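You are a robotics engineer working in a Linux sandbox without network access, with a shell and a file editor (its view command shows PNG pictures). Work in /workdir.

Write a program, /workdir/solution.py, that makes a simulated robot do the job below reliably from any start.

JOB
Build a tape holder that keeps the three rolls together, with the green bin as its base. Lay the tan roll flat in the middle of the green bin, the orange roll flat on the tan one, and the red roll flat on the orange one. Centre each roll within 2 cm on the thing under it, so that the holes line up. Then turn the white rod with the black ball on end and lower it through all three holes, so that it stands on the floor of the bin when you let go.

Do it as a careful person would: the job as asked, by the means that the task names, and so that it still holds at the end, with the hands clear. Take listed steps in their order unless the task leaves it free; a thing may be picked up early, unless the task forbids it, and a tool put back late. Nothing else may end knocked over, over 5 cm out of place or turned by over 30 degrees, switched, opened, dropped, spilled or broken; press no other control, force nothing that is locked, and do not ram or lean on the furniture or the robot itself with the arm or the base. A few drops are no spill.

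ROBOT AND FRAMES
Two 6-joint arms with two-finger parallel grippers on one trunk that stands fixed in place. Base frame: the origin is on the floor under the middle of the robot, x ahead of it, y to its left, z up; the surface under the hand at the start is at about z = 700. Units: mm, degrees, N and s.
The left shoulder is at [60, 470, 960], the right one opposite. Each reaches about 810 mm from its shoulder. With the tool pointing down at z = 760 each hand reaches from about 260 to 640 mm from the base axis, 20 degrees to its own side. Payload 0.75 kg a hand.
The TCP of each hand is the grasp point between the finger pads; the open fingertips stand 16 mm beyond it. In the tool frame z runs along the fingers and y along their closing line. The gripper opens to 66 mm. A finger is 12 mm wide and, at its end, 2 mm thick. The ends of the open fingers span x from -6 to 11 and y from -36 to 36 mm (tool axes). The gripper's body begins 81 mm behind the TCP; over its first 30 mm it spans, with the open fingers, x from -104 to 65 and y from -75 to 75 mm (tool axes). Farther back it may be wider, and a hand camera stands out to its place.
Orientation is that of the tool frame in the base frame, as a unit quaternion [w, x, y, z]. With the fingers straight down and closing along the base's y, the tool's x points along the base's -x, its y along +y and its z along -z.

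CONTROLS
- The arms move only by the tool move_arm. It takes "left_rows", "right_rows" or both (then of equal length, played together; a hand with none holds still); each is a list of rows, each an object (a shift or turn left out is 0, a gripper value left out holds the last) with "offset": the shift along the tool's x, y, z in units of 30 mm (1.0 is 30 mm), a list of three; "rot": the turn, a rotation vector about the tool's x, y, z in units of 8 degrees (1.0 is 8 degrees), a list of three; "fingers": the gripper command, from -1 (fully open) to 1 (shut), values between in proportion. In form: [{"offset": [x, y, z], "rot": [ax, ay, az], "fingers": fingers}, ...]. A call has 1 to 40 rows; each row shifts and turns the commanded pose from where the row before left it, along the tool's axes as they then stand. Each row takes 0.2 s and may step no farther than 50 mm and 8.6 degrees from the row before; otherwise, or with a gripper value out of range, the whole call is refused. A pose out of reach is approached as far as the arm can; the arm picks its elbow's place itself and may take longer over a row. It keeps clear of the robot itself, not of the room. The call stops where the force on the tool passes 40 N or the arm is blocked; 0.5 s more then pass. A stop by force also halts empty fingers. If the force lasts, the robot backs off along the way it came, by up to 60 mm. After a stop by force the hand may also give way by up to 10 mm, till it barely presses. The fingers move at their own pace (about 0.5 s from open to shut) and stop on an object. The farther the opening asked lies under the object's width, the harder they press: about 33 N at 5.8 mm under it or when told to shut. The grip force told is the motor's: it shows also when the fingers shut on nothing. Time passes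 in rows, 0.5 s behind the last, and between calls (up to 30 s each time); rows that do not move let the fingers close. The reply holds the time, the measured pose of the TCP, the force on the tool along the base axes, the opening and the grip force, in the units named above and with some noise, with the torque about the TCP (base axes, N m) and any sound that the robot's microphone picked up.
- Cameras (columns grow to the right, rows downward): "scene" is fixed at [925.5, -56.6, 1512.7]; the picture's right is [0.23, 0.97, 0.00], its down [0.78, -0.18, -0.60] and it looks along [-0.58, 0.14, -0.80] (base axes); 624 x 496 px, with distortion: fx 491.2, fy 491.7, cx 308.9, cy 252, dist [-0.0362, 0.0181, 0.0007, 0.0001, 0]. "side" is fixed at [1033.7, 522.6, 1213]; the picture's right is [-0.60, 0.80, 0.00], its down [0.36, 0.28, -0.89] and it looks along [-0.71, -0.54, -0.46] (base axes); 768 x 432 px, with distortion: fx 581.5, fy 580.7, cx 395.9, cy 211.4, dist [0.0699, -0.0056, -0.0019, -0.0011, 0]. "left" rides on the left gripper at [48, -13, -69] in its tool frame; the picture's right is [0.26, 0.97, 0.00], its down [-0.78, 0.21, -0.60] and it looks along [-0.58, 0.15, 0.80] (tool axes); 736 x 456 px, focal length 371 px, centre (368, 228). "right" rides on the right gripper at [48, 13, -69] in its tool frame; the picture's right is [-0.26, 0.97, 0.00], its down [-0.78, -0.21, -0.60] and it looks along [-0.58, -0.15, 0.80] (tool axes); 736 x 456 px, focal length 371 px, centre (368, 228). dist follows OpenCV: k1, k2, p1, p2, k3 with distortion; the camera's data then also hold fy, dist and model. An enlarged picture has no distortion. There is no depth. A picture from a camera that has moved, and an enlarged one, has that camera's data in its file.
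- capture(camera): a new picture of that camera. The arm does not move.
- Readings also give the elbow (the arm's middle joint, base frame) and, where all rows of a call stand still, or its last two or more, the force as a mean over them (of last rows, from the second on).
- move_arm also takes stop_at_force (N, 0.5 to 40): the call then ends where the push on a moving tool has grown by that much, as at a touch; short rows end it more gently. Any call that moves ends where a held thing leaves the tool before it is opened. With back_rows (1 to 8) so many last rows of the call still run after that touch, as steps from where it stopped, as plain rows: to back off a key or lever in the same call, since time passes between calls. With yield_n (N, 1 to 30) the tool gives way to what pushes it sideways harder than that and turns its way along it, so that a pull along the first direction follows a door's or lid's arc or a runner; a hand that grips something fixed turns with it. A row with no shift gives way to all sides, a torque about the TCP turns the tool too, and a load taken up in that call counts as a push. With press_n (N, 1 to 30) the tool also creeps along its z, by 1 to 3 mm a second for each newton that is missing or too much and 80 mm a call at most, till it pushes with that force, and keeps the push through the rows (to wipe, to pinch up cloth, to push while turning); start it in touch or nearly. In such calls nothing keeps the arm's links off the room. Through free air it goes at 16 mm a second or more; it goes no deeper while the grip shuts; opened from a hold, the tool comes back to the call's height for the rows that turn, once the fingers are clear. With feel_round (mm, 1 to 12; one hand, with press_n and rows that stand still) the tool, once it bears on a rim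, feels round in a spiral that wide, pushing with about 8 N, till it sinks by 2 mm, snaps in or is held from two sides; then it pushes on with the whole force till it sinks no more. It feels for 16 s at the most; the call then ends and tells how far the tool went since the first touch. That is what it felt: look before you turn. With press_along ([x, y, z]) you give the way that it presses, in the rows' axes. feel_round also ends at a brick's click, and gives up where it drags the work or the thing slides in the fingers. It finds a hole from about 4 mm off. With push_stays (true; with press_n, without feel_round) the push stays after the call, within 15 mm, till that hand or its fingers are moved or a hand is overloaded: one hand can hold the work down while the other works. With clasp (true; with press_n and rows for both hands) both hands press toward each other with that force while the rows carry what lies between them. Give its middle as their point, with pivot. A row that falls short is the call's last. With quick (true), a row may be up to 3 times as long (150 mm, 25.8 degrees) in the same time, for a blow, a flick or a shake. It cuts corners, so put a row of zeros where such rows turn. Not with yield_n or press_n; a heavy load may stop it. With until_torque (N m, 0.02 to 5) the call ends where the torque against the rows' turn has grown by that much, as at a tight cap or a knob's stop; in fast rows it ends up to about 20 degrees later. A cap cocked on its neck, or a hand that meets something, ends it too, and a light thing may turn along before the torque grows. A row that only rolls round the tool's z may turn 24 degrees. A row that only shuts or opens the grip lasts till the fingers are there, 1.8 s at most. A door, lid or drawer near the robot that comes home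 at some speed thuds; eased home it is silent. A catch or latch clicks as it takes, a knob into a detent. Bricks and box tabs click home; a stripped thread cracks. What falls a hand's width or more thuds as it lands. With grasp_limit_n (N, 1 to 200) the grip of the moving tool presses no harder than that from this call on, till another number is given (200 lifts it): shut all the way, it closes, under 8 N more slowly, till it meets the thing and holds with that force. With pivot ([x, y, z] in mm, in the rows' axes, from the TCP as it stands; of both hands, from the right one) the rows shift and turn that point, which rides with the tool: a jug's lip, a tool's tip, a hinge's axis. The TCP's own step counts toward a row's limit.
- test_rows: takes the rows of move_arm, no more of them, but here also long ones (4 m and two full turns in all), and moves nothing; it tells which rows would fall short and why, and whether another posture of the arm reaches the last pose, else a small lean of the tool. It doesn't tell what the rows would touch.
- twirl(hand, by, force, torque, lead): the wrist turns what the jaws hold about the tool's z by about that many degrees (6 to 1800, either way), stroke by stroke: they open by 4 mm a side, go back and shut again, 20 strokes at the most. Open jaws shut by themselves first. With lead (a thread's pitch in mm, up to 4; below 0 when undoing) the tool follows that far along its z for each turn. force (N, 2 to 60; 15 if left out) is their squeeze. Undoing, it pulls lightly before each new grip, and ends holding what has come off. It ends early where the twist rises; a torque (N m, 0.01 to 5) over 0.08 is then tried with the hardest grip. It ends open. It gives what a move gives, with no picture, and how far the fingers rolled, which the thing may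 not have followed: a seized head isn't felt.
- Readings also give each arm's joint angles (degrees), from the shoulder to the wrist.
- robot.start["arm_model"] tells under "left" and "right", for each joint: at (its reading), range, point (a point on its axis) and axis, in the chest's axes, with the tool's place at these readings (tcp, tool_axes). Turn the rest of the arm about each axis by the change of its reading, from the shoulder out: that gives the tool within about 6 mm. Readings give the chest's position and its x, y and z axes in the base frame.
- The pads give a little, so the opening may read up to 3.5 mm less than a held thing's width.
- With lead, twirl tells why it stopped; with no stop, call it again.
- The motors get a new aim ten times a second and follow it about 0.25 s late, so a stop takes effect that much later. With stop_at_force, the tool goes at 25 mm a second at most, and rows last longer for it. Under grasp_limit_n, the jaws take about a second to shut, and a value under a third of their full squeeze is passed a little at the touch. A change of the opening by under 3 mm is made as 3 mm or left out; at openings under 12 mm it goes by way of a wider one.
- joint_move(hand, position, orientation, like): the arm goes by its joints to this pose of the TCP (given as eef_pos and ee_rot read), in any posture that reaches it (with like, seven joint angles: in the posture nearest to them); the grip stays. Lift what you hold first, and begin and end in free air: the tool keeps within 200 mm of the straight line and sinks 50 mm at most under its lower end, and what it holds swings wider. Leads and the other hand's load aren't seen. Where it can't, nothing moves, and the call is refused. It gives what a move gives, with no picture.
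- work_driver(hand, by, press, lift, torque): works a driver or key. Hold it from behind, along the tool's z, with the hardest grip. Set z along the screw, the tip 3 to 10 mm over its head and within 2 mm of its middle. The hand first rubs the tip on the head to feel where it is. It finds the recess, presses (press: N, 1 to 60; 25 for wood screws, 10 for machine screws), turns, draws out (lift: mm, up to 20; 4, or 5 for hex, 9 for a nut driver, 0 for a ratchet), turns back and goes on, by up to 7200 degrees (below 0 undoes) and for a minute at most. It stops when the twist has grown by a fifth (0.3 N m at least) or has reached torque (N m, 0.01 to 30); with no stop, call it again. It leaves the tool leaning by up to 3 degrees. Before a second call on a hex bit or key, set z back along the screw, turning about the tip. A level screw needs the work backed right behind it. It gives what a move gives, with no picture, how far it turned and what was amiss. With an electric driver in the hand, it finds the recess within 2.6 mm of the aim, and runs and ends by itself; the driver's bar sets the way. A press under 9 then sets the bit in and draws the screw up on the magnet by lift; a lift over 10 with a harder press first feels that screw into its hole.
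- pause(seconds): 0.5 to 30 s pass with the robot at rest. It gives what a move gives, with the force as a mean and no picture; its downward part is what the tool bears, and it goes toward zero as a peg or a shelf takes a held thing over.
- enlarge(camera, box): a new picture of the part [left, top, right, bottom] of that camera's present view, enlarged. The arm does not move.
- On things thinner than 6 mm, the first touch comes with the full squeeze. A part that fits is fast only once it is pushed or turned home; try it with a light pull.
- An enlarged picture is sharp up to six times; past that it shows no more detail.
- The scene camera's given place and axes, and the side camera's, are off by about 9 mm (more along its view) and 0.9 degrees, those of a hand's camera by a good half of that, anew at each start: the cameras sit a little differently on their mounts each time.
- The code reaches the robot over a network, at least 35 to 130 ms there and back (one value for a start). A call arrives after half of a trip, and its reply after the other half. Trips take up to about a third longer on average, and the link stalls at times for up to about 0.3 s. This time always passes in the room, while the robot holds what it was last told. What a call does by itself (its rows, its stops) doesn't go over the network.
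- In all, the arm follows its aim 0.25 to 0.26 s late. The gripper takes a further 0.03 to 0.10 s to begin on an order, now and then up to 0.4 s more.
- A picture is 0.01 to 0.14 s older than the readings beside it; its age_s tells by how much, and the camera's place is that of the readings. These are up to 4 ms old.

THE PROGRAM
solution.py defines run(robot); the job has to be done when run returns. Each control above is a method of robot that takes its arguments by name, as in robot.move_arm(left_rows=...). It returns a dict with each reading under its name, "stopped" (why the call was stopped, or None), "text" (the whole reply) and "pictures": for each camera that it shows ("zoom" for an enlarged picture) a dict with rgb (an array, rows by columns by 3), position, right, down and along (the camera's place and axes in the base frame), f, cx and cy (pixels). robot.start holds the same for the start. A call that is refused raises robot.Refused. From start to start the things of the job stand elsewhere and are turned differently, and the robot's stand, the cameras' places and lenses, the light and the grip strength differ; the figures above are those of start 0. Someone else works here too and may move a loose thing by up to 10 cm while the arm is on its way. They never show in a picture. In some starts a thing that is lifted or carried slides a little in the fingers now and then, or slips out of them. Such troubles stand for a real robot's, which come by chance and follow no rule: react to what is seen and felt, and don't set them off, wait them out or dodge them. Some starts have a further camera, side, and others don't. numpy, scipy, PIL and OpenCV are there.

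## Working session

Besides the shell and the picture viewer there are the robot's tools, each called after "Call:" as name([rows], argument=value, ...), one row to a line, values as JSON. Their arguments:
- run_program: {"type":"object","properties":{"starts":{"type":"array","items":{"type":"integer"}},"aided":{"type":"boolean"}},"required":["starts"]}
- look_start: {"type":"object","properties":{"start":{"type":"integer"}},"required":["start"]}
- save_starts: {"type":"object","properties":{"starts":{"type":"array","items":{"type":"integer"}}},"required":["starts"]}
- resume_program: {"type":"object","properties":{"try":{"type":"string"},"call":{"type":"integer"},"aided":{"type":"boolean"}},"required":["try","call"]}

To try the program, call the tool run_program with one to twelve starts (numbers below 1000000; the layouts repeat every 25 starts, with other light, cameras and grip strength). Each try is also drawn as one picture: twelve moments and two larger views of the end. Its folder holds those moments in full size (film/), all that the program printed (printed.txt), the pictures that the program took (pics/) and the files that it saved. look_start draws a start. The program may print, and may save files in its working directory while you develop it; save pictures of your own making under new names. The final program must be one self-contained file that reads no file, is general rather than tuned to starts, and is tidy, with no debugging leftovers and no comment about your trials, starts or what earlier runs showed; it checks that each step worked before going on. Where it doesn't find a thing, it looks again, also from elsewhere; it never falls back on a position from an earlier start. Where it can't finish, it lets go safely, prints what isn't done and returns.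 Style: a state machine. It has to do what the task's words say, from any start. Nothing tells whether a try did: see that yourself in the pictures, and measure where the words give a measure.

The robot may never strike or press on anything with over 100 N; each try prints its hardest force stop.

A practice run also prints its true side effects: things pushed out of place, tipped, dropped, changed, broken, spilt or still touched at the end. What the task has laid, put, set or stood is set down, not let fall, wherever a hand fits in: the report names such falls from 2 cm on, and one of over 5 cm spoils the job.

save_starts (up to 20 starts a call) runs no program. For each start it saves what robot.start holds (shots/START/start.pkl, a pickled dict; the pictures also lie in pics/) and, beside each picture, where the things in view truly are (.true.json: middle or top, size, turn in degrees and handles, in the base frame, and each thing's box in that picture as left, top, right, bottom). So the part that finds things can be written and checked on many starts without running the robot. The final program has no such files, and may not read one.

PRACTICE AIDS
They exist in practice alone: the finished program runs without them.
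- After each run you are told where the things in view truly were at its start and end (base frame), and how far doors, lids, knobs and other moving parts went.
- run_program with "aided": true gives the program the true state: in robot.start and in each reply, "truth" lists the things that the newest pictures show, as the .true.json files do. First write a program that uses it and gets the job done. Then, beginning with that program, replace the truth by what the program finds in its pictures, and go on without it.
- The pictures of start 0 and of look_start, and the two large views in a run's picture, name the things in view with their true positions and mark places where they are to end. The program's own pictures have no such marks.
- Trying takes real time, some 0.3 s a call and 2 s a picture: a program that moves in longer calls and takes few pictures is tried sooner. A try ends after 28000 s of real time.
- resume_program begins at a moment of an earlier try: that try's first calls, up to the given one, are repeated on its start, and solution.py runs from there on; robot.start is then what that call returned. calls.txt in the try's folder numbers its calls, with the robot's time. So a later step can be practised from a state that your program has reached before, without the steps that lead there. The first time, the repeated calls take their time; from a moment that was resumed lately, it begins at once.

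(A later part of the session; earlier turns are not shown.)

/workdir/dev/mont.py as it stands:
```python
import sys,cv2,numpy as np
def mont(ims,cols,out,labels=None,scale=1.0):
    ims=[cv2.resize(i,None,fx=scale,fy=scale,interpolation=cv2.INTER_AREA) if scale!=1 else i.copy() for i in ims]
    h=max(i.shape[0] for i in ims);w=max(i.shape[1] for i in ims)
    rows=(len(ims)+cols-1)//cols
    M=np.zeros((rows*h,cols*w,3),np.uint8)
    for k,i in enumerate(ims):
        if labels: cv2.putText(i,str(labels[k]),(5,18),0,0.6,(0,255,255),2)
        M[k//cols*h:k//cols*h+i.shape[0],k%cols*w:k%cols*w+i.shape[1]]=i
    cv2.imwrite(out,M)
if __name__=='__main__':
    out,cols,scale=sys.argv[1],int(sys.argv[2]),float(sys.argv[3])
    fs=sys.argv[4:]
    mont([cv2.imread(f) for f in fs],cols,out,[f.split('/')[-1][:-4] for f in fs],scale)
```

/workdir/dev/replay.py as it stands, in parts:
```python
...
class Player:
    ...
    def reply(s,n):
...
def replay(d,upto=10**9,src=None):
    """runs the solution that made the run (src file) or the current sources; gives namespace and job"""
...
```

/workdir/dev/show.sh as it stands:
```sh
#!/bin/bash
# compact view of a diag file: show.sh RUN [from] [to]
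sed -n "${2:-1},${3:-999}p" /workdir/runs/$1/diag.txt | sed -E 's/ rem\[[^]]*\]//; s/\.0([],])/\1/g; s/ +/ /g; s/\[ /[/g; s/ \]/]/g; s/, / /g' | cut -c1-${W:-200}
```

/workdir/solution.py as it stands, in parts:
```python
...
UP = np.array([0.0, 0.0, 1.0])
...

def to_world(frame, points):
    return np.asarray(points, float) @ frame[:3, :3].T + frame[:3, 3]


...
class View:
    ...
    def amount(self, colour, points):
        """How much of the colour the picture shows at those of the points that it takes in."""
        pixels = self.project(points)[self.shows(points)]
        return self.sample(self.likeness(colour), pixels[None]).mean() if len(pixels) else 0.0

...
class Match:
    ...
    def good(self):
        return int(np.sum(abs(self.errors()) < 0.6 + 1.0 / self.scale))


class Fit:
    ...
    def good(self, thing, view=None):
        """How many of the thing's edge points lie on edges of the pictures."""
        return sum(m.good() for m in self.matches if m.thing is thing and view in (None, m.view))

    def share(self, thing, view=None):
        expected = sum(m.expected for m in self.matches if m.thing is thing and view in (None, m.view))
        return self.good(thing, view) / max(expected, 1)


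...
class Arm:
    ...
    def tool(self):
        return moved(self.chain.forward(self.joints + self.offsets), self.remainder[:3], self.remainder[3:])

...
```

```bash
cd /workdir && for r in 013_start5 013_start8; do echo == $r; W=170 dev/show.sh $r 1 85; done; ls shots | head -40; ls runs/013_start8 runs/013_start8/film
```

```text
== 013_start5
[4] survey ->PLAN gauge[1.5 3.6] green[0. 0. 0.] tan[-1.3 -0.5 0.] orange[0.3 -0.2 0.] red[0.1 0.7 0.] rod[-1.5 0.4 0.] holder 1
[4] plan ->APPROACH tan roll left pick[352. 86. 0. -10.] drop[587. 24. -0. -10.]
[10] approach->GRASP w43.9 tool[361.3 290.8 781.7] off[0.6 -0.5 0.5 -1.6 -0.2 3.2] true[324 312 724] tilt0 est-true[-2. 0.1 0.] tilt0.0
 probe w16.5 phase5.7
 probe w15.8 phase0.4
[17] grasp ->LIFT w15.8 tool[355.9 285.4 737.] true[322 309 724] tilt0 est-true[-0.3 3.2 0.] tilt0.0 phase0.4
[19] lift ->CARRY w15.8 tool[353.7 285.3 767.5] true[320 310 756] tilt1 est-true[-2.9 -0.9 -1.7] tilt0.4 held[1.2 -43.5 13.6] ax[-9.7 -0.3 -56.5]
[22] carry ->ALIGN w15.8 tool[517.6 106.2 839.6] true[479 85 828] tilt7 est-true[-162.3 223.9 -73.7] tilt0.4 held[1.2 -43.5 13.6] ax[-9.7 -0.3 -56.5]
[29] align ->LOWER w15.8 tool[511.8 101.1 816.5] true[474 79 805] tilt8 est-true[-0.5 0.3 0.6] tilt7.9 inbin[1.3 1.8 75.] ph1.0 held[1.4 -43.4 13.6] ax[-9.8 -0.5 -56.5]
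[37] lower ->RELEASE w15.8 tool[513.6 107.8 743.6] true[475 87 730] tilt0 est-true[0.5 -0.4 0.3] tilt0.1 inbin[-0.3 -2. 0.] ph0.0 held[1.1 -43.5 13.5] ax[-9.4 -0.3 -56.5]
[42] release ->SURVEY w26.7 tool[512.6 108.6 797.] true[475 87 730] tilt0 est-true[0.5 -0.3 0.3] tilt0.0 inbin[-0.3 -2. 0.] ph0.0
[47] survey ->PLAN gauge[0.1 1.1] green[0. 0. 0.] tan[0.5 -0.7 0.3] orange[0.8 -0.4 0.] red[0.6 0.5 0.] rod[-1.5 0.1 0.] holder 2
[47] plan ->APPROACH orange roll right pick[367. 64. -0. 30.] drop[666. 155. 0. 30.]
[53] approach->GRASP w43.9 tool[361.1 -260. 789.8] off[0.8 -1.1 1.9 -0.7 -2.9 -0.1] true[376 -215 725] tilt0 est-true[0.8 -0.2 0.] tilt0.0
 probe w16.6 phase4.1
 probe w17.7 phase-1.1
 probe w18.4 phase9.3
 probe w19.1 phase-9.8
 probe w19.2 phase10.4
[68] grasp ->LIFT w19.2 tool[344.8 -247. 745.6] true[378 -216 725] tilt0 est-true[-1.2 0.8 0.] tilt0.0 phase10.4
 stopped: time: 91.1 left_eef_pos: [311.8 565.6 1002.4] left_ee_rot: stopped in row 4 (right hand): the held thing left the tool; the commanded pose is now the measured o
[69] lift ->TROUBLE w0.0 tool[345.2 -248.7 782.4] true[376 -216 725] tilt0 est-true[0.8 0.8 0.] tilt0.0 held[-5.5 44.6 21.6] ax[28.6 0. -49.6]
Trouble in LIFT: the right arm was stopped in row 4 (right hand): the held thing left the tool; the commanded pose is now the measured one
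[70] recover ->WITHDRAW w0.0 tool[345.3 -248.7 782.4] true[376 -216 725] tilt0 est-true[0.8 0.8 0.] tilt0.0
[72] withdraw->SURVEY w31.0 tool[348.1 -247.8 835.8] true[376 -216 725] tilt0 est-true[0.8 0.8 0.] tilt0.0
[77] survey ->PLAN gauge[0.4 1.2] green[0. 0. 0.] tan[0.3 -0.4 0.3] orange[1. -0.1 0.] red[0.7 0.7 0.] rod[-1.6 0. 0.] holder 2
[77] plan ->APPROACH orange roll right pick[366. 66. -0. 30.] drop[666. 155. 0. 30.]
[83] approach->GRASP w43.9 tool[358.7 -258.1 793.] off[0.8 -1.4 2.3 -0.6 -3.4 -0.3] true[376 -216 725] tilt0 est-true[1. -0. 0.] tilt0.0
 probe w17.6 phase-5.6
 probe w20.1 phase-17.4
 probe w16.8 phase-2.4
[94] grasp ->LIFT w16.8 tool[342.4 -244.5 746.9] true[378 -215 725] tilt0 est-true[-1. -1. 0.] tilt0.0 phase-2.4
[96] lift ->CARRY w16.8 tool[342.6 -247.6 778.5] true[378 -219 757] tilt0 est-true[-0.8 -2.6 -0.7] tilt0.5 held[-9.5 43.5 19.8] ax[28.1 -0.5 -49.9]
[99] carry ->ALIGN w16.8 tool[430.4 87. 844.4] true[472 84 818] tilt6 est-true[-94.9 -305.5 -61.7] tilt0.5 held[-9.5 43.5 19.8] ax[28.1 -0.5 -49.9]
[106] align ->LOWER w16.8 tool[432. 90.2 836.4] true[474 89 812] tilt8 est-true[0.4 -0.3 0.7] tilt8.0 inbin[0.4 -4.1 82.] ph1.0 held[-9.7 43.2 19.9] ax[28.6 0.2 -49.7]
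[114] lower ->RELEASE w16.8 tool[433. 86.8 801.7] true[476 83 779] tilt0 est-true[0.1 -0.9 0.8] tilt0.2 inbin[-1. 0.2 49.] ph1.0 held[-9.7 43.2 20.] ax[28.7 0.4 -49.6]
[119] release ->SURVEY w27.8 tool[432.2 88.4 854.9] true[476 83 779] tilt0 est-true[0.2 -0.7 0.3] tilt0.0 inbin[-1. 0.2 49.] ph1.0
[124] survey ->PLAN gauge[0.3 1.] green[0. 0. 0.] tan[-0.2 -0.2 0.3] orange[0.2 -0.2 0.3] red[0.7 0.6 0.] rod[-1.9 -0.2 0.] holder 3
[124] plan ->APPROACH red roll right pick[592. 31. 0. -30.] drop[675. -18. -0. -30.]
[130] approach->GRASP w43.8 tool[562.3 -153.2 794.3] off[0.9 -0.7 1.8 -2.7 -2.3 0.1] true[562 -197 724] tilt0 est-true[0.6 0.6 0.] tilt0.0
 probe w19.1 phase13.2
[133] grasp ->LIFT w19.1 tool[560.9 -150.5 747.2] true[564 -196 724] tilt0 est-true[-1.4 -0.4 0.] tilt0.0 phase13.2
[135] lift ->CARRY w19.1 tool[557.4 -153.5 773.3] true[560 -199 751] tilt1 est-true[0.7 0.2 -0.4] tilt1.3 held[9.9 -45.1 21.] ax[-28.6 0.3 -49.7]
 stopped: time: 172.4 left_eef_pos: [312.1 565.5 1002.6] left_ee_rot stopped in row 11 (right hand): the held thing left the tool; the commanded pose is now the measured 
[136] carry ->TROUBLE w0.0 tool[521.5 -52.4 845.1] true[507 -17 752] tilt90 est-true[53.7 -180.8 -1.4] tilt1.3 held[9.9 -45.1 21.] ax[-28.6 0.3 -49.7]
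Trouble in CARRY: the right arm was stopped in row 11 (right hand): the held thing left the tool; the commanded pose is now the measured one
[137] recover ->WITHDRAW w0.0 tool[521.6 -52.2 845.2] true[507 -17 752] tilt90 est-true[53.7 -180.8 -1.4] tilt1.3
[139] withdraw->SURVEY w31.0 tool[522.5 -50.5 903.9] true[507 -17 752] tilt90 est-true[53.7 -180.8 -1.4] tilt1.3
[144] survey ->PLAN gauge[0.3 1.6] green[0. 0. 0.] tan[-0.1 -0.8 0.3] orange[-0.2 -0.5 0.3] red[0.5 -0. 1.1] rod[-1.6 0.1 -0.] holder 3
[144] plan ->APPROACH red roll right pick[590. -43. 4. -48.] drop[658. -145. 0. 42.]
[148] approach->TROUBLE w43.9 tool[460. -39.4 853.7] off[0.9 -0.6 1.7 -2.8 -2.2 0.] true[507 -17 752] tilt90 est-true[0.4 -0.3 0.7] tilt89.7
Trouble in APPROACH: the right hand's camera doesn't show the red roll where it was
[148] recover ->WITHDRAW w43.9 tool[460. -39.4 853.7] true[507 -17 752] tilt90 est-true[0.4 -0.3 0.7] tilt89.7
[150] withdraw->SURVEY w58.0 tool[460.1 -40.6 897.9] true[507 -17 752] tilt90 est-true[0.4 -0.3 0.7] tilt89.7
[155] survey ->PLAN gauge[0.1 1.7] green[0. 0. 0.] tan[-0.3 -1. 0.3] orange[-0.2 -0.1 0.3] red[0.5 -0.1 1.1] rod[-1.8 0.1 -0.] holder 3
[155] plan ->APPROACH red roll right pick[587. 140. 3. 48.] drop[662. 35. 0. -42.]
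[161] approach->TROUBLE w43.5 tool[463.1 -38. 814.8] off[0.7 -0.5 0.6 -2. -1.4 -0.9] true[509 -16 752] tilt90 est-true[-1.2 -0.6 -0.1] tilt89.9
Trouble in APPROACH: the right hand's camera doesn't show the red roll where it was
[161] recover ->WITHDRAW w43.5 tool[463.1 -38. 814.8] true[509 -16 752] tilt90 est-true[-1.2 -0.6 -0.1] tilt89.9
[163] withdraw->SURVEY w57.4 tool[463.7 -39. 848.9] true[515 -14 752] tilt90 est-true[-7.2 -2.6 -0.1] tilt89.9
[168] survey ->PLAN gauge[-0. 1.9] green[0. 0. 0.] tan[-0.3 -1.2 0.3] orange[-0.1 0.1 0.3] red[0.5 -0.5 1.] rod[-1.7 0.2 -0.] holder 3
[168] plan ->APPROACH red roll right pick[658. -55. 16. -47.] drop[659. 146. -0. 42.]
[172] approach->TROUBLE w43.9 tool[556.8 -37.5 877.1] off[0.7 -0.5 0.6 -2. -1.4 -0.9] true[515 -14 752] tilt90 est-true[0.4 -0.8 0.7] tilt89.7
Trouble in APPROACH: the right hand's camera doesn't show the red roll where it was
[172] recover ->WITHDRAW w43.9 tool[556.8 -37.5 877.1] true[515 -14 752] tilt90 est-true[0.4 -0.8 0.7] tilt89.7
[174] withdraw->SURVEY w58.0 tool[556.2 -37.3 922.7] true[515 -14 752] tilt90 est-true[0.4 -0.8 0.7] tilt89.7
[179] survey ->PLAN gauge[-0.1 2.] green[0. 0. 0.] tan[-0.5 -1.5 0.3] orange[-0.1 -0.1 0.3] red[0.5 -0.5 1.] rod[-1.7 0.2 -0.] holder 3
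[179] plan ->APPROACH red roll right pick[600. -35. -22. -46.] drop[658. -145. 0. 42.]
[185] approach->GRASP w43.6 tool[475.1 -34.8 824.9] off[0.5 -1.2 2.4 -0.6 -2.4 -2.5] true[516 -13 752] tilt90 est-true[-0.3 -1.9 0.8] tilt88.9
 stopped: time: 298.7 left_eef_pos: [312.1 565.4 1002.5] left_ee_rot stopped in row 7 (right hand): the force on the tool passed its limit at 40 N (the readings are from 
[186] grasp ->TROUBLE w43.4 tool[482.3 -22.1 817.6] true[531 -3 752] tilt90 est-true[-15.3 -11.9 0.8] tilt88.9 phase13.8
Trouble in GRASP: the right arm was stopped in row 7 (right hand): the force on the tool passed its limit at 40 N (the readings are from after the stop); the commanded po
[186] recover ->WITHDRAW w43.4 tool[482.3 -22.1 817.6] true[531 -3 752] tilt90 est-true[-15.3 -11.9 0.8] tilt88.9
[188] withdraw->SURVEY w57.4 tool[482.9 -21.7 877.5] true[537 -1 752] tilt90 est-true[-21.3 -13.9 0.8] tilt88.9
[193] survey ->PLAN gauge[-0.1 1.5] green[0. 0. 0.] tan[-0. -2.6 0.3] orange[-0.2 -0.8 0.3] red[0.4 -0.2 0.9] rod[-1.6 -0.5 -0.] holder 3
[193] plan ->APPROACH red roll right pick[621. -48. -3. -48.] drop[658. -145. 0. 42.]
[199] approach->GRASP w43.6 tool[484.7 -23.7 814.7] off[1.5 -4. 8.2 1.7 -7.4 -2.3] true[544 1 752] tilt90 est-true[-7.8 -5.3 0.9] tilt89.7
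[202] grasp ->TROUBLE w43.9 tool[491.9 -31.2 755.7] true[573 13 752] tilt90 est-true[-36.8 -17.3 0.9] tilt89.7 phase-2.0
Trouble in GRASP: the right hand's camera doesn't show the red roll where it was
[202] recover ->WITHDRAW w43.9 tool[491.9 -31.2 755.7] true[573 13 752] tilt90 est-true[-36.8 -17.3 0.9] tilt89.7
[204] withdraw->SURVEY w57.9 tool[492.8 -31.5 802.5] true[578 16 752] tilt90 est-true[-41.8 -20.3 0.9] tilt89.7
[209] survey ->PLAN gauge[0.3 2.1] green[0. 0. 0.] tan[0.4 -1.9 0.3] orange[-0. 1. 0.3] red[1.2 0.5 1.3] rod[-1.4 0.6 -0.] holder 3
[209] plan ->TROUBLE 
Trouble in PLAN: no hand can get at the red roll
[209] recover ->SURVEY 
== 013_start8
[4] survey ->PLAN gauge[-21.7 12.9] green[0. 0. 0.] tan[-0.1 0.3 0.] orange[-0.2 -0. 0.] red[-0.8 -0. 0.] rod[-0.2 1.5 0.] holder 1
[4] plan ->APPROACH tan roll left pick[488. 60. -0. -0.] drop[556. -25. 0. 0.]
[10] approach->GRASP w44.1 tool[480.3 273.9 776.7] off[0.7 0.7 -1.6 -1.8 2.6 -4.3] true[435 275 724] tilt0 est-true[-0. -0.9 0.] tilt0.0
 probe w18.6 phase14.0
 probe w16.0 phase-0.0
[20] grasp ->LIFT w16.0 tool[479.5 263.2 732.1] true[437 273 724] tilt0 est-true[-1.6 0.5 0.] tilt0.0 phase-0.0
[22] lift ->TROUBLE w15.6 tool[474.9 262.5 760.8] true[432 273 752] tilt1 est-true[3.4 0.5 -28.] tilt0.0 held[3. -44.6 7.] ax[0. 0. -57.3]
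Trouble in LIFT: the tan roll isn't seen in the fingers
[24] recover ->CARRY w15.6 tool[475. 262.4 761.1] true[432 273 752] tilt1 est-true[-0.1 -1.2 2.5] tilt1.2 held[0.9 -44. 7.1] ax[-0.2 0.5 -57.3]
[27] carry ->ALIGN w15.6 tool[445.3 103.2 837.] true[436 61 828] tilt6 est-true[-4.8 211. -73.5] tilt1.2 held[0.9 -44. 7.1] ax[-0.2 0.5 -57.3]
[34] align ->LOWER w15.6 tool[444.4 103.5 810.1] true[429 62 804] tilt8 est-true[0.2 -0.1 0.4] tilt7.8 inbin[-1. -1. 74.] ph0.0 held[1. -44.1 7.] ax[-0.6 0.7 -57.3]
[41] lower ->TROUBLE w15.6 tool[454.3 100.9 737.4] true[438 60 730] tilt0 est-true[-4.1 2.3 19.1] tilt0.3 inbin[0. 2. 0.] ph0.0 held[1.2 -44.1 6.8] ax[-0.6 0.5 -57.3]
Trouble in LOWER: the tan roll isn't seen in the fingers
[43] recover ->TROUBLE w15.6 tool[454.3 101. 737.2] true[438 60 730] tilt0 est-true[-4.1 2.3 19.1] tilt0.3 held[1.2 -44.1 6.8] ax[-0.6 0.5 -57.3]
Trouble in RECOVER: the tan roll isn't seen in the fingers
[45] recover ->TROUBLE w15.6 tool[454.3 101.1 737.1] true[438 60 730] tilt0 est-true[-4.1 2.3 19.1] tilt0.3 held[1.2 -44.1 6.8] ax[-0.6 0.5 -57.3]
Trouble in RECOVER: the tan roll isn't seen in the fingers
[47] recover ->TROUBLE w15.6 tool[454.3 101.1 737.1] true[438 60 730] tilt0 est-true[-4.1 2.3 19.1] tilt0.3 held[1.2 -44.1 6.8] ax[-0.6 0.5 -57.3]
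Trouble in RECOVER: the tan roll isn't seen in the fingers
[49] recover ->TROUBLE w15.6 tool[454.3 101.1 737.1] true[438 60 730] tilt0 est-true[-4.1 2.3 19.1] tilt0.3 held[1.2 -44.1 6.8] ax[-0.6 0.5 -57.3]
Trouble in RECOVER: the tan roll isn't seen in the fingers
[51] recover ->TROUBLE w15.6 tool[454.3 101.1 737.1] true[438 60 730] tilt0 est-true[-4.1 2.3 19.1] tilt0.3 held[1.2 -44.1 6.8] ax[-0.6 0.5 -57.3]
Trouble in RECOVER: the tan roll isn't seen in the fingers
[51] recover ->SINK w15.6 tool[454.3 101.1 737.1] true[438 60 730] tilt0 est-true[-4.1 2.3 19.1] tilt0.3 held[1.2 -44.1 6.8] ax[-0.6 0.5 -57.3]
[52] sink ->WITHDRAW w15.6 tool[454.3 101.1 737.1] true[438 60 730] tilt0 est-true[-4.1 2.3 19.1] tilt0.3
[54] withdraw->SURVEY w30.8 tool[454.6 105.1 787.3] true[438 63 730] tilt0 est-true[-3.1 3.3 19.1] tilt0.3
[60] survey ->PLAN gauge[1.3 4.9] green[0. 0. 0.] tan[-1.7 -3.1 0.3] orange[0.1 0. 0.] red[-0.4 -0.2 0.] rod[0.2 1.1 0.] holder 1
[60] plan ->APPROACH tan roll left pick[535. 35. -0. 0.] drop[513. 116. 0. 0.]
[67] approach->GRASP w43.7 tool[394.1 55.6 780.2] off[1.2 1.3 -2.3 -1.4 3.1 -4.] true[438 63 730] tilt0 est-true[0.8 -0.4 0.3] tilt0.0
 stopped: time: 96.0 left_eef_pos: [395.7 33.9 779.2] left_ee_rot: [stopped in row 6 (left hand): the force on the tool passed its limit at 40 N (the readings are from af
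[68] grasp ->TROUBLE w44.1 tool[408.9 34.5 776.7] true[446 52 730] tilt0 est-true[-0.2 0.6 0.3] tilt0.0 phase6.7
Trouble in GRASP: the left arm was stopped in row 6 (left hand): the force on the tool passed its limit at 40 N (the readings are from after the stop); the commanded pose
[68] recover ->WITHDRAW w44.1 tool[408.9 34.5 776.7] true[446 52 730] tilt0 est-true[-0.2 0.6 0.3] tilt0.0
[70] withdraw->SURVEY w57.8 tool[411. 31. 833.3] true[444 52 730] tilt0 est-true[0.8 -0.4 0.3] tilt0.0
[74] survey ->PLAN gauge[1.2 4.4] green[0. 0. 0.] tan[0.1 0.2 0.3] orange[-0.6 -0.4 0.] red[-1.1 -0.6 0.] rod[-0.5 0.6 0.] holder 1
[74] plan ->APPROACH tan roll left pick[525. 97. -0. 0.] drop[525. 115. 0. 0.]
[81] approach->GRASP w44.1 tool[417.4 89.4 781.9] off[1.2 1.4 -2.6 -1.5 3.5 -3.9] true[444 52 730] tilt0 est-true[-0.3 -0.2 0.3] tilt0.0
 probe w18.2 phase9.5
 probe w15.6 phase-0.2
[90] grasp ->LIFT w15.6 tool[425.7 99.3 737.5] true[444 51 730] tilt0 est-true[-2.1 7.7 0.3] tilt0.0 phase-0.2
[92] lift ->CARRY w15.6 tool[421.7 104.3 760.5] true[439 56 752] tilt1 est-true[-2. 6.9 0.5] tilt1.4 held[1.9 44.3 7.1] ax[-0.1 0.1 -57.3]
[95] carry ->ALIGN w15.6 tool[429.5 95. 840.8] true[445 51 831] tilt8 est-true[-5.8 5.2 -78.5] tilt1.4 held[1.9 44.3 7.1] ax[-0.1 0.1 -57.3]
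[102] align ->LOWER w15.6 tool[422.9 103. 812.8] true[438 62 804] tilt8 est-true[-0.1 -0.2 -0.2] tilt8.2 inbin[-2. -2. 74.] ph1.0 held[2. 44.2 7.1] ax[-0.1 0.3 -57.3]
[111] lower ->RELEASE w15.6 tool[431.4 100.4 737.5] true[448 59 730] tilt0 est-true[-0.4 -0. 0.6] tilt0.4 inbin[1.1 3. 0.] ph0.0 held[2. 44.4 7.] ax[-0.3 -0.1 -57.3]
[116] release ->SURVEY w26.6 tool[433.2 102.2 792.3] true[448 60 730] tilt0 est-true[-0.4 -0.3 0.3] tilt0.0 inbin[1.1 3. 0.] ph0.0
[122] survey ->PLAN gauge[1.3 4.8] green[0. 0. 0.] tan[-1.3 -0.9 0.3] orange[-0.4 0.4 0.] red[-1. 0.1 0.] rod[-0.3 1.3 0.] holder 2
[122] plan ->APPROACH orange roll right pick[419. -116. -0. 20.] drop[621. -148. -0. 20.]
[128] approach->GRASP w44.1 tool[409.3 -235.9 784.2] off[1. -1.2 2.4 -1.2 -3.8 -0.7] true[437 -198 725] tilt0 est-true[-0.4 -0. -0.] tilt0.0
 probe w19.8 phase-15.1
 probe w16.3 phase-3.1
[134] grasp ->LIFT w16.3 tool[402.2 -226. 741.9] true[432 -194 725] tilt0 est-true[4.6 -4. 0.] tilt0.0 phase-3.1
[136] lift ->CARRY w16.0 tool[401. -228.3 773.3] true[432 -197 757] tilt0 est-true[-0.1 0. -0.8] tilt0.2 held[-5.3 -44.1 16.] ax[19.3 0.3 -54.]
[139] carry ->ALIGN w16.0 tool[458.2 16.3 843.3] true[444 57 825] tilt8 est-true[-12.3 -254.1 -68.8] tilt0.2 held[-5.3 -44.1 16.] ax[19.3 0.3 -54.]
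[146] align ->LOWER w16.0 tool[458.9 17.6 828.5] true[448 59 810] tilt8 est-true[-0.3 0.5 -0.] tilt8.0 inbin[2.1 3. 80.] ph2.0 held[-5.2 -44. 16.] ax[19.3 0.2 -54.]
[154] lower ->RELEASE w16.0 tool[457.1 17.4 796.3] true[444 59 779] tilt0 est-true[-0.5 0.4 0.5] tilt0.4 inbin[2. -1. 49.] ph2.0 held[-5. -44.1 15.8] ax[19.3 0.6 -54.]
[159] release ->SURVEY w27.0 tool[458.4 14.3 849.7] true[444 59 779] tilt0 est-true[-0.4 0.5 0.3] tilt0.0 inbin[2. -1. 49.] ph2.0
[165] survey ->PLAN gauge[1.4 4.6] green[0. 0. 0.] tan[-0.4 -0.6 0.3] orange[-0.3 0.2 0.3] red[-1. 0. 0.] rod[-0.3 1.3 0.] holder 3
[165] plan ->APPROACH red roll right pick[547. -96. 0. 20.] drop[620. -144. 0. 20.]
[171] approach->GRASP w44.1 tool[542.5 -204.6 785.8] off[0.8 -2.6 5.3 -1.6 -5.5 0.8] true[581 -180 724] tilt0 est-true[-0.9 -0.4 0.] tilt0.0
 probe w19.8 phase-17.1
[175] grasp ->LIFT w19.8 tool[540.3 -203.2 739.5] true[580 -179 725] tilt1 est-true[0.1 -1.4 -1.] tilt0.0 phase-17.1
[177] lift ->CARRY w19.8 tool[539.2 -204.9 768.8] true[578 -180 754] tilt1 est-true[-0.9 -0.8 -1.3] tilt0.5 held[-2.5 -45. 15.4] ax[19.5 0.4 -53.9]
[180] carry ->ALIGN w19.8 tool[453.3 15.9 885.8] true[439 62 871] tilt1 est-true[138.3 -242.4 -118.3] tilt0.5 held[-2.5 -45. 15.4] ax[19.5 0.4 -53.9]
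[187] align ->LOWER w19.8 tool[455.6 13.6 871.7] true[447 57 855] tilt0 est-true[-0.3 0.7 1.2] tilt0.2 inbin[4. 1.9 125.] ph12.0 held[-2.5 -45. 15.4] ax[19.5 0.4 -53.9]
[195] lower ->RELEASE w19.8 tool[454.9 16.2 843.8] true[447 60 828] tilt0 est-true[-0.9 0.3 0.4] tilt0.0 inbin[1. 2. 98.] ph12.0 held[-2.3 -45. 15.1] ax[19.7 0.6 -53.8]
[200] release ->SURVEY w37.6 tool[453.7 15.7 897.8] true[447 60 828] tilt0 est-true[-1.2 0.2 0.3] tilt0.0 inbin[1. 2. 98.] ph12.0
[206] survey ->PLAN gauge[1.2 4.8] green[0. 0. 0.] tan[-0.4 -0.8 0.3] orange[-0.6 -0.9 0.3] red[-0.9 -0.3 0.3] rod[-0.5 0.9 0.] holder 4
[206] plan ->APPROACH rod left spot [520. 232.] pick[605. -107. 12. 10.] drop[521. -39. -0. 10.]
[211] approach->TROUBLE w37.6 tool[570.4 153. 821.1] off[1. 1.3 -2.5 -1.3 3.6 -4.4] true[572 146 721] tilt0 est-true[-0.4 1. 0.] tilt0.0
Trouble in APPROACH: the left hand's camera doesn't show the rod where it was
[211] recover ->WITHDRAW w37.6 tool[570.4 153. 821.1] true[572 146 721] tilt0 est-true[-0.4 1. 0.] tilt0.0
[213] withdraw->SURVEY w51.7 tool[569.5 151.8 867.9] true[572 146 721] tilt0 est-true[-0.4 1. 0.] tilt0.0
[218] survey ->PLAN gauge[0.8 5.] green[0. 0. 0.] tan[-0.6 -0.6 0.3] orange[-0.8 -0.7 0.3] red[-1.1 -0.1 0.3] rod[-0.5 0.6 0.] holder 4
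[218] plan ->APPROACH rod left spot [520. 232.] pick[605. -107. 12. 10.] drop[521. -39. -0. 10.]
[222] approach->TROUBLE w37.6 tool[569.3 150.4 834.9] off[1. 1.3 -2.5 -1.3 3.6 -4.4] true[572 146 721] tilt0 est-true[-0.4 0.8 0.] tilt0.0
Trouble in APPROACH: the left hand's camera doesn't show the rod where it was
[222] recover ->WITHDRAW w37.6 tool[569.3 150.4 834.9] true[572 146 721] tilt0 est-true[-0.4 0.8 0.] tilt0.0
[224] withdraw->SURVEY w51.7 tool[567.7 149.9 883.] true[572 146 721] tilt0 est-true[-0.4 0.8 0.] tilt0.0
[229] survey ->PLAN gauge[0.9 5.2] green[0. 0. 0.] tan[-0.4 -0.6 0.3] orange[-0.6 -0.5 0.3] red[-0.9 0.1 0.3] rod[-0.3 0.6 0.] holder 4
[229] plan ->APPROACH rod left spot [520. 232.] pick[605. -107. 12. 10.] drop[521. -39. -0. 10.]
[233] approach->TROUBLE w37.6 tool[568.4 146.9 832.8] off[1. 1.3 -2.5 -1.3 3.6 -4.4] true[572 146 721] tilt0 est-true[-0.4 0.5 0.] tilt0.0
Trouble in APPROACH: the left hand's camera doesn't show the rod where it was
[233] recover ->WITHDRAW w37.6 tool[568.4 146.9 832.8] true[572 146 721] tilt0 est-true[-0.4 0.5 0.] tilt0.0
[235] withdraw->SURVEY w51.7 tool[567.1 146.2 882.7] true[572 146 721] tilt0 est-true[-0.4 0.5 0.] tilt0.0
[240] survey ->PLAN gauge[0.5 5.3] green[0. 0. 0.] tan[-0.6 -0.5 0.3] orange[-0.8 -0.5 0.3] red[-1.1 0.2 0.3] rod[-0.5 0.2 0.] holder 4
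0
1
10
11
12
13
14
15
16
17
18
19
2
20
21
22
23
24
25
26
27
28
29
3
30
31
32
4
5
6
7
8
9
runs/013_start8:
calls.txt
diag.txt
film
film.png
log.pkl
pics
printed.txt
solution.py

runs/013_start8/film:
00_0s.png
01_42s.png
02_91s.png
03_188s.png
04_254s.png
05_361s.png
06_445s.png
07_503s.png
08_561s.png
09_651s.png
10_712s.png
11_773s.png
```

```bash
cd /workdir && ls runs/013_start8/pics | head -150 | tr '\n' ' '; sed -n 1,30p runs/013_start8/calls.txt | cut -c1-120; cat runs/013_start8/printed.txt | cut -c1-250 | tail -30
```

```text
000_left.json 000_left.png 000_right.json 000_right.png 000_scene.json 000_scene.png 000_side.json 000_side.png 005_scene.json 005_scene.png 006_side.json 006_side.png 009_scene.json 009_scene.png 010_side.json 010_side.png 011_left.json 011_left.png 013_left.json 013_left.png 016_left.json 016_left.png 027_left.json 027_left.png 030_left.json 030_left.png 032_scene.json 032_scene.png 033_side.json 033_side.png 034_left.json 034_left.png 035_zoom.json 035_zoom.png 036_zoom.json 036_zoom.png 038_left.json 038_left.png 039_zoom.json 039_zoom.png 040_zoom.json 040_zoom.png 043_left.json 043_left.png 044_zoom.json 044_zoom.png 045_zoom.json 045_zoom.png 048_left.json 048_left.png 050_left.json 050_left.png 053_left.json 053_left.png 055_left.json 055_left.png 057_left.json 057_left.png 059_left.json 059_left.png 067_zoom.json 067_zoom.png 068_zoom.json 068_zoom.png 069_scene.json 069_scene.png 070_side.json 070_side.png 074_scene.json 074_scene.png 075_side.json 075_side.png 076_left.json 076_left.png 078_left.json 078_left.png 086_scene.json 086_scene.png 087_side.json 087_side.png 091_scene.json 091_scene.png 092_side.json 092_side.png 093_left.json 093_left.png 095_left.json 095_left.png 097_left.json 097_left.png 108_left.json 108_left.png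 110_scene.json 110_scene.png 111_side.json 111_side.png 112_left.json 112_left.png 113_zoom.json 113_zoom.png 114_zoom.json 114_zoom.png 116_left.json 116_left.png 117_zoom.json 117_zoom.png 118_zoom.json 118_zoom.png 121_left.json 121_left.png 122_zoom.json 122_zoom.png 123_zoom.json 123_zoom.png 126_left.json 126_left.png 127_zoom.json 127_zoom.png 128_zoom.json 128_zoom.png 131_left.json 131_left.png 132_zoom.json 132_zoom.png 133_zoom.json 133_zoom.png 137_zoom.json 137_zoom.png 138_zoom.json 138_zoom.png 139_scene.json 139_scene.png 140_side.json 140_side.png 143_scene.json 143_scene.png 144_side.json 144_side.png 145_right.json 145_right.png 147_right.json 147_right.png 149_right.json 149_right.png 156_right.json 156_right.png 158_scene.json 158_scene.png 159_side.json 159_side.png 1 6.2 s move_arm
2 12.3 s move_arm
3 12.4 s capture
4 12.5 s capture
5 23.3 s move_arm
6 23.4 s capture
7 23.5 s capture
8 25.1 s capture
9 27.4 s move_arm
10 27.5 s capture
11 29.6 s move_arm
12 29.7 s capture
13 30.9 s move_arm
14 31.9 s move_arm
15 32.9 s move_arm
16 33.9 s move_arm
17 36.3 s move_arm
18 37.4 s move_arm
19 38.4 s move_arm
20 39.4 s move_arm
21 40.8 s move_arm
22 40.9 s capture
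23 41.9 s move_arm
24 42.0 s capture
25 46.7 s move_arm
26 46.8 s capture
27 47.0 s capture
28 48.1 s capture
29 48.2 s enlarge
30 48.4 s enlarge
how the rod where it was
Trouble in APPROACH: the left hand's camera doesn't show the rod where it was
Trouble in APPROACH: the left hand's camera doesn't show the rod where it was
Trouble in APPROACH: the left hand's camera doesn't show the rod where it was
Trouble in APPROACH: the left hand's camera doesn't show the rod where it was
Trouble in APPROACH: the left hand's camera doesn't show the rod where it was
Trouble in APPROACH: the left hand's camera doesn't show the rod where it was
Trouble in APPROACH: the left hand's camera doesn't show the rod where it was
Trouble in APPROACH: the left hand's camera doesn't show the rod where it was
Trouble in APPROACH: the left hand's camera doesn't show the rod where it was
Trouble in APPROACH: the left hand's camera doesn't show the rod where it was
Trouble in APPROACH: the left hand's camera doesn't show the rod where it was
Not in place: rod
cpu 187 s True
```

View /workdir/runs/013_start8/film.png

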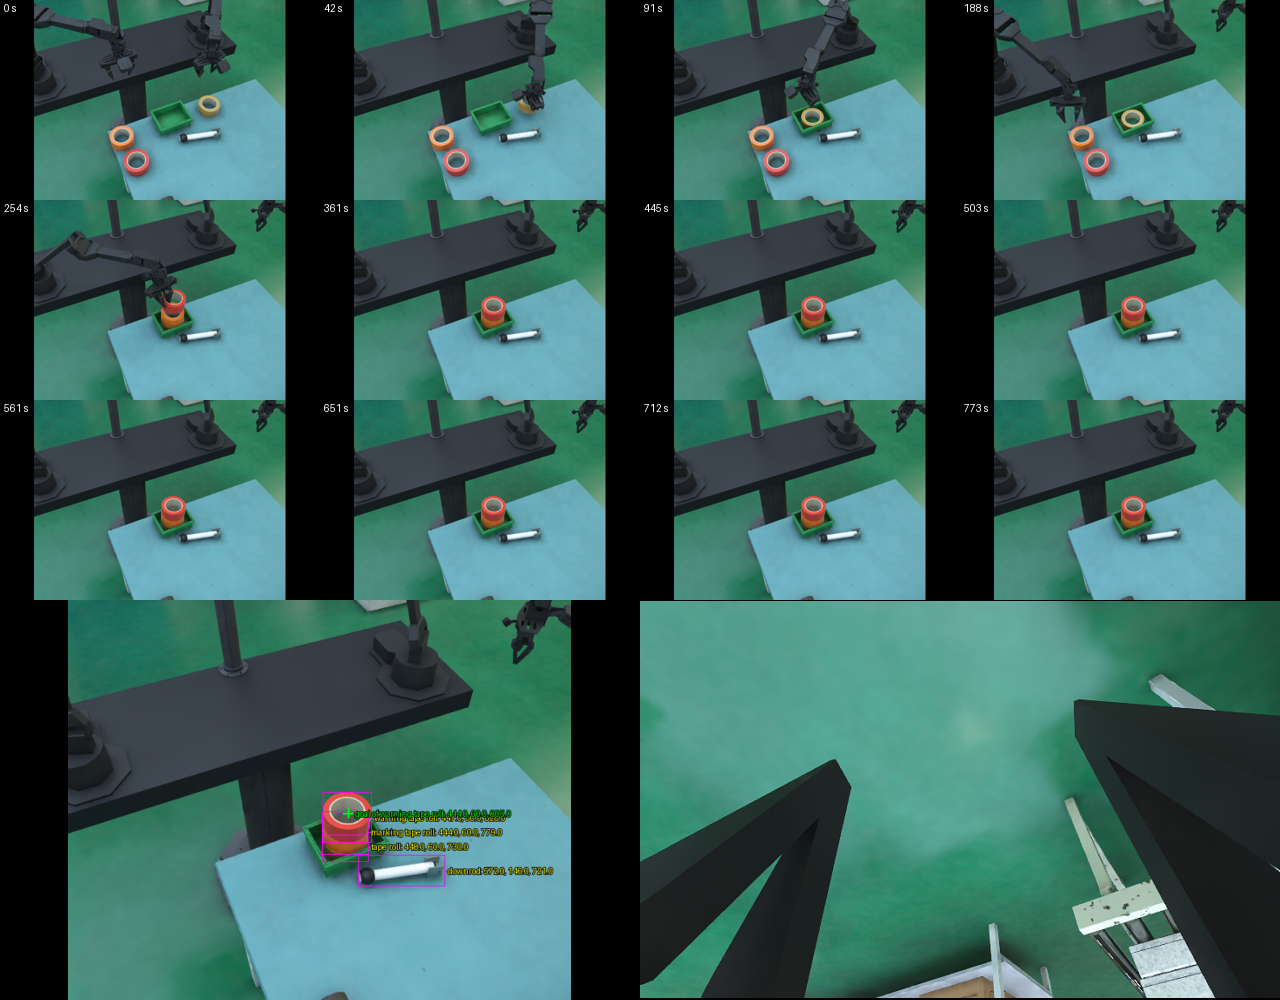

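```bash
cd /workdir && ls runs/013_start8/pics/*left.png | sed 's/.*\///' | tr '\n' ' '; P=runs/013_start8/pics; f=$(ls $P/*left.png | awk -F/ '{n=$NF+0; if(n>255 && n<300) print}' | head -2); python3 dev/mont.py dev/a.png 2 0.85 $P/027_left.png $P/030_left.png $P/043_left.png $P/048_left.png $f
```

```text
000_left.png 011_left.png 013_left.png 016_left.png 027_left.png 030_left.png 034_left.png 038_left.png 043_left.png 048_left.png 050_left.png 053_left.png 055_left.png 057_left.png 059_left.png 076_left.png 078_left.png 093_left.png 095_left.png 097_left.png 108_left.png 112_left.png 116_left.png 121_left.png 126_left.png 131_left.png 234_left.png 245_left.png 256_left.png 268_left.png 279_left.png 290_left.png 301_left.png 312_left.png 323_left.png 334_left.png 345_left.png 356_left.png 367_left.png 378_left.png 389_left.png 400_left.png 411_left.png 
```

View /workdir/dev/a.png

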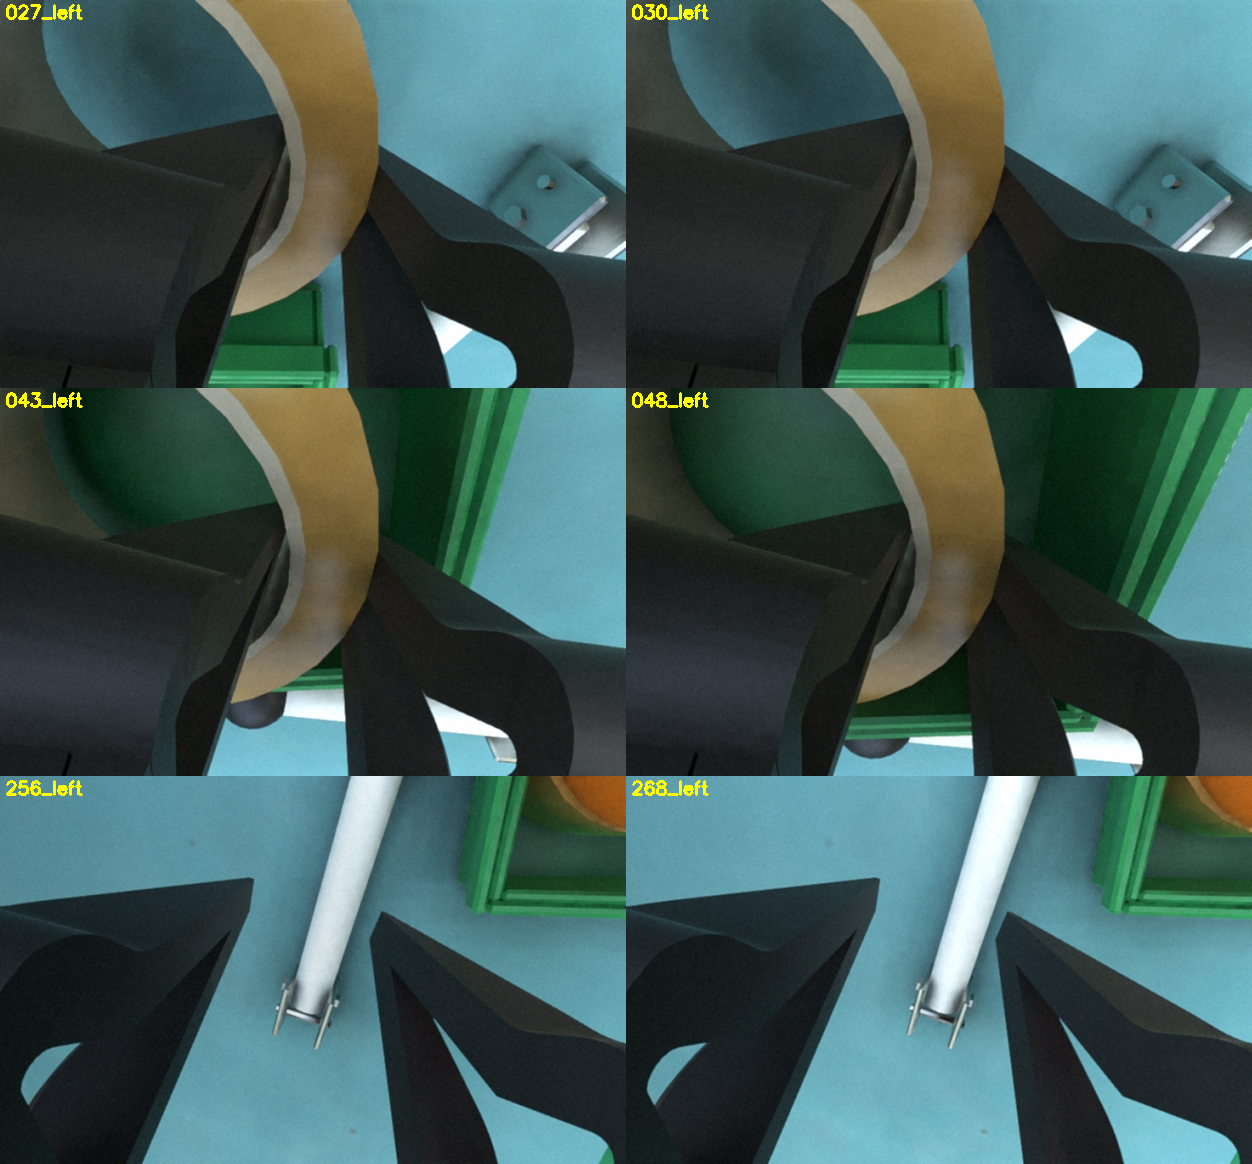

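```bash
cd /workdir && cat > dev/r2.py <<'E'
from replay import *
import io,contextlib
with contextlib.redirect_stdout(io.StringIO()):
    ns,job=replay('runs/013_start8',41,'runs/013_start8/solution.py')
m=job.move;a=m.arm;t=m.thing
P=Player('runs/013_start8')
for n in (22,24,41):
    pic=P.reply(n)['pictures']['left'];v=ns['View'](pic,ns['Body'](a.tool),a.gains,a.mount)
    t.pose=a.tool@m.held
    f=ns['Fit']([(v,t)],{t:[6]*6},(10,6,3,1.5))
    out=ns['circle'](36);pts=ns['to_world'](t.pose,np.r_[t.OUTER*out-UP*t.rest/2,50*out])
    hsv=cv2.cvtColor(v.rgb,cv2.COLOR_RGB2HSV)
    print(n,f.good(t),f.share(t),{c:round(float(v.amount(c,pts)),2) for c in('tan','orange','red')},hsv[100,400],hsv[200,410],a.gains)
E
time python3 dev/r2.py
```

```text
22 34 1.0 {'tan': 0.22, 'orange': 0.23, 'red': 0.0} [37.   0.6  0.5] [35.2  0.6  0.4] [1. 1. 1.]
24 34 1.0 {'tan': 0.24, 'orange': 0.22, 'red': 0.0} [35.6  0.6  0.6] [34.6  0.6  0.4] [1. 1. 1.]
41 19 1.0 {'tan': 0.29, 'orange': 0.12, 'red': 0.0} [36.5  0.6  0.5] [37.6  0.5  0.4] [1. 1. 1.]
real	0m9.324s
user	0m9.269s
sys	0m0.203s
```

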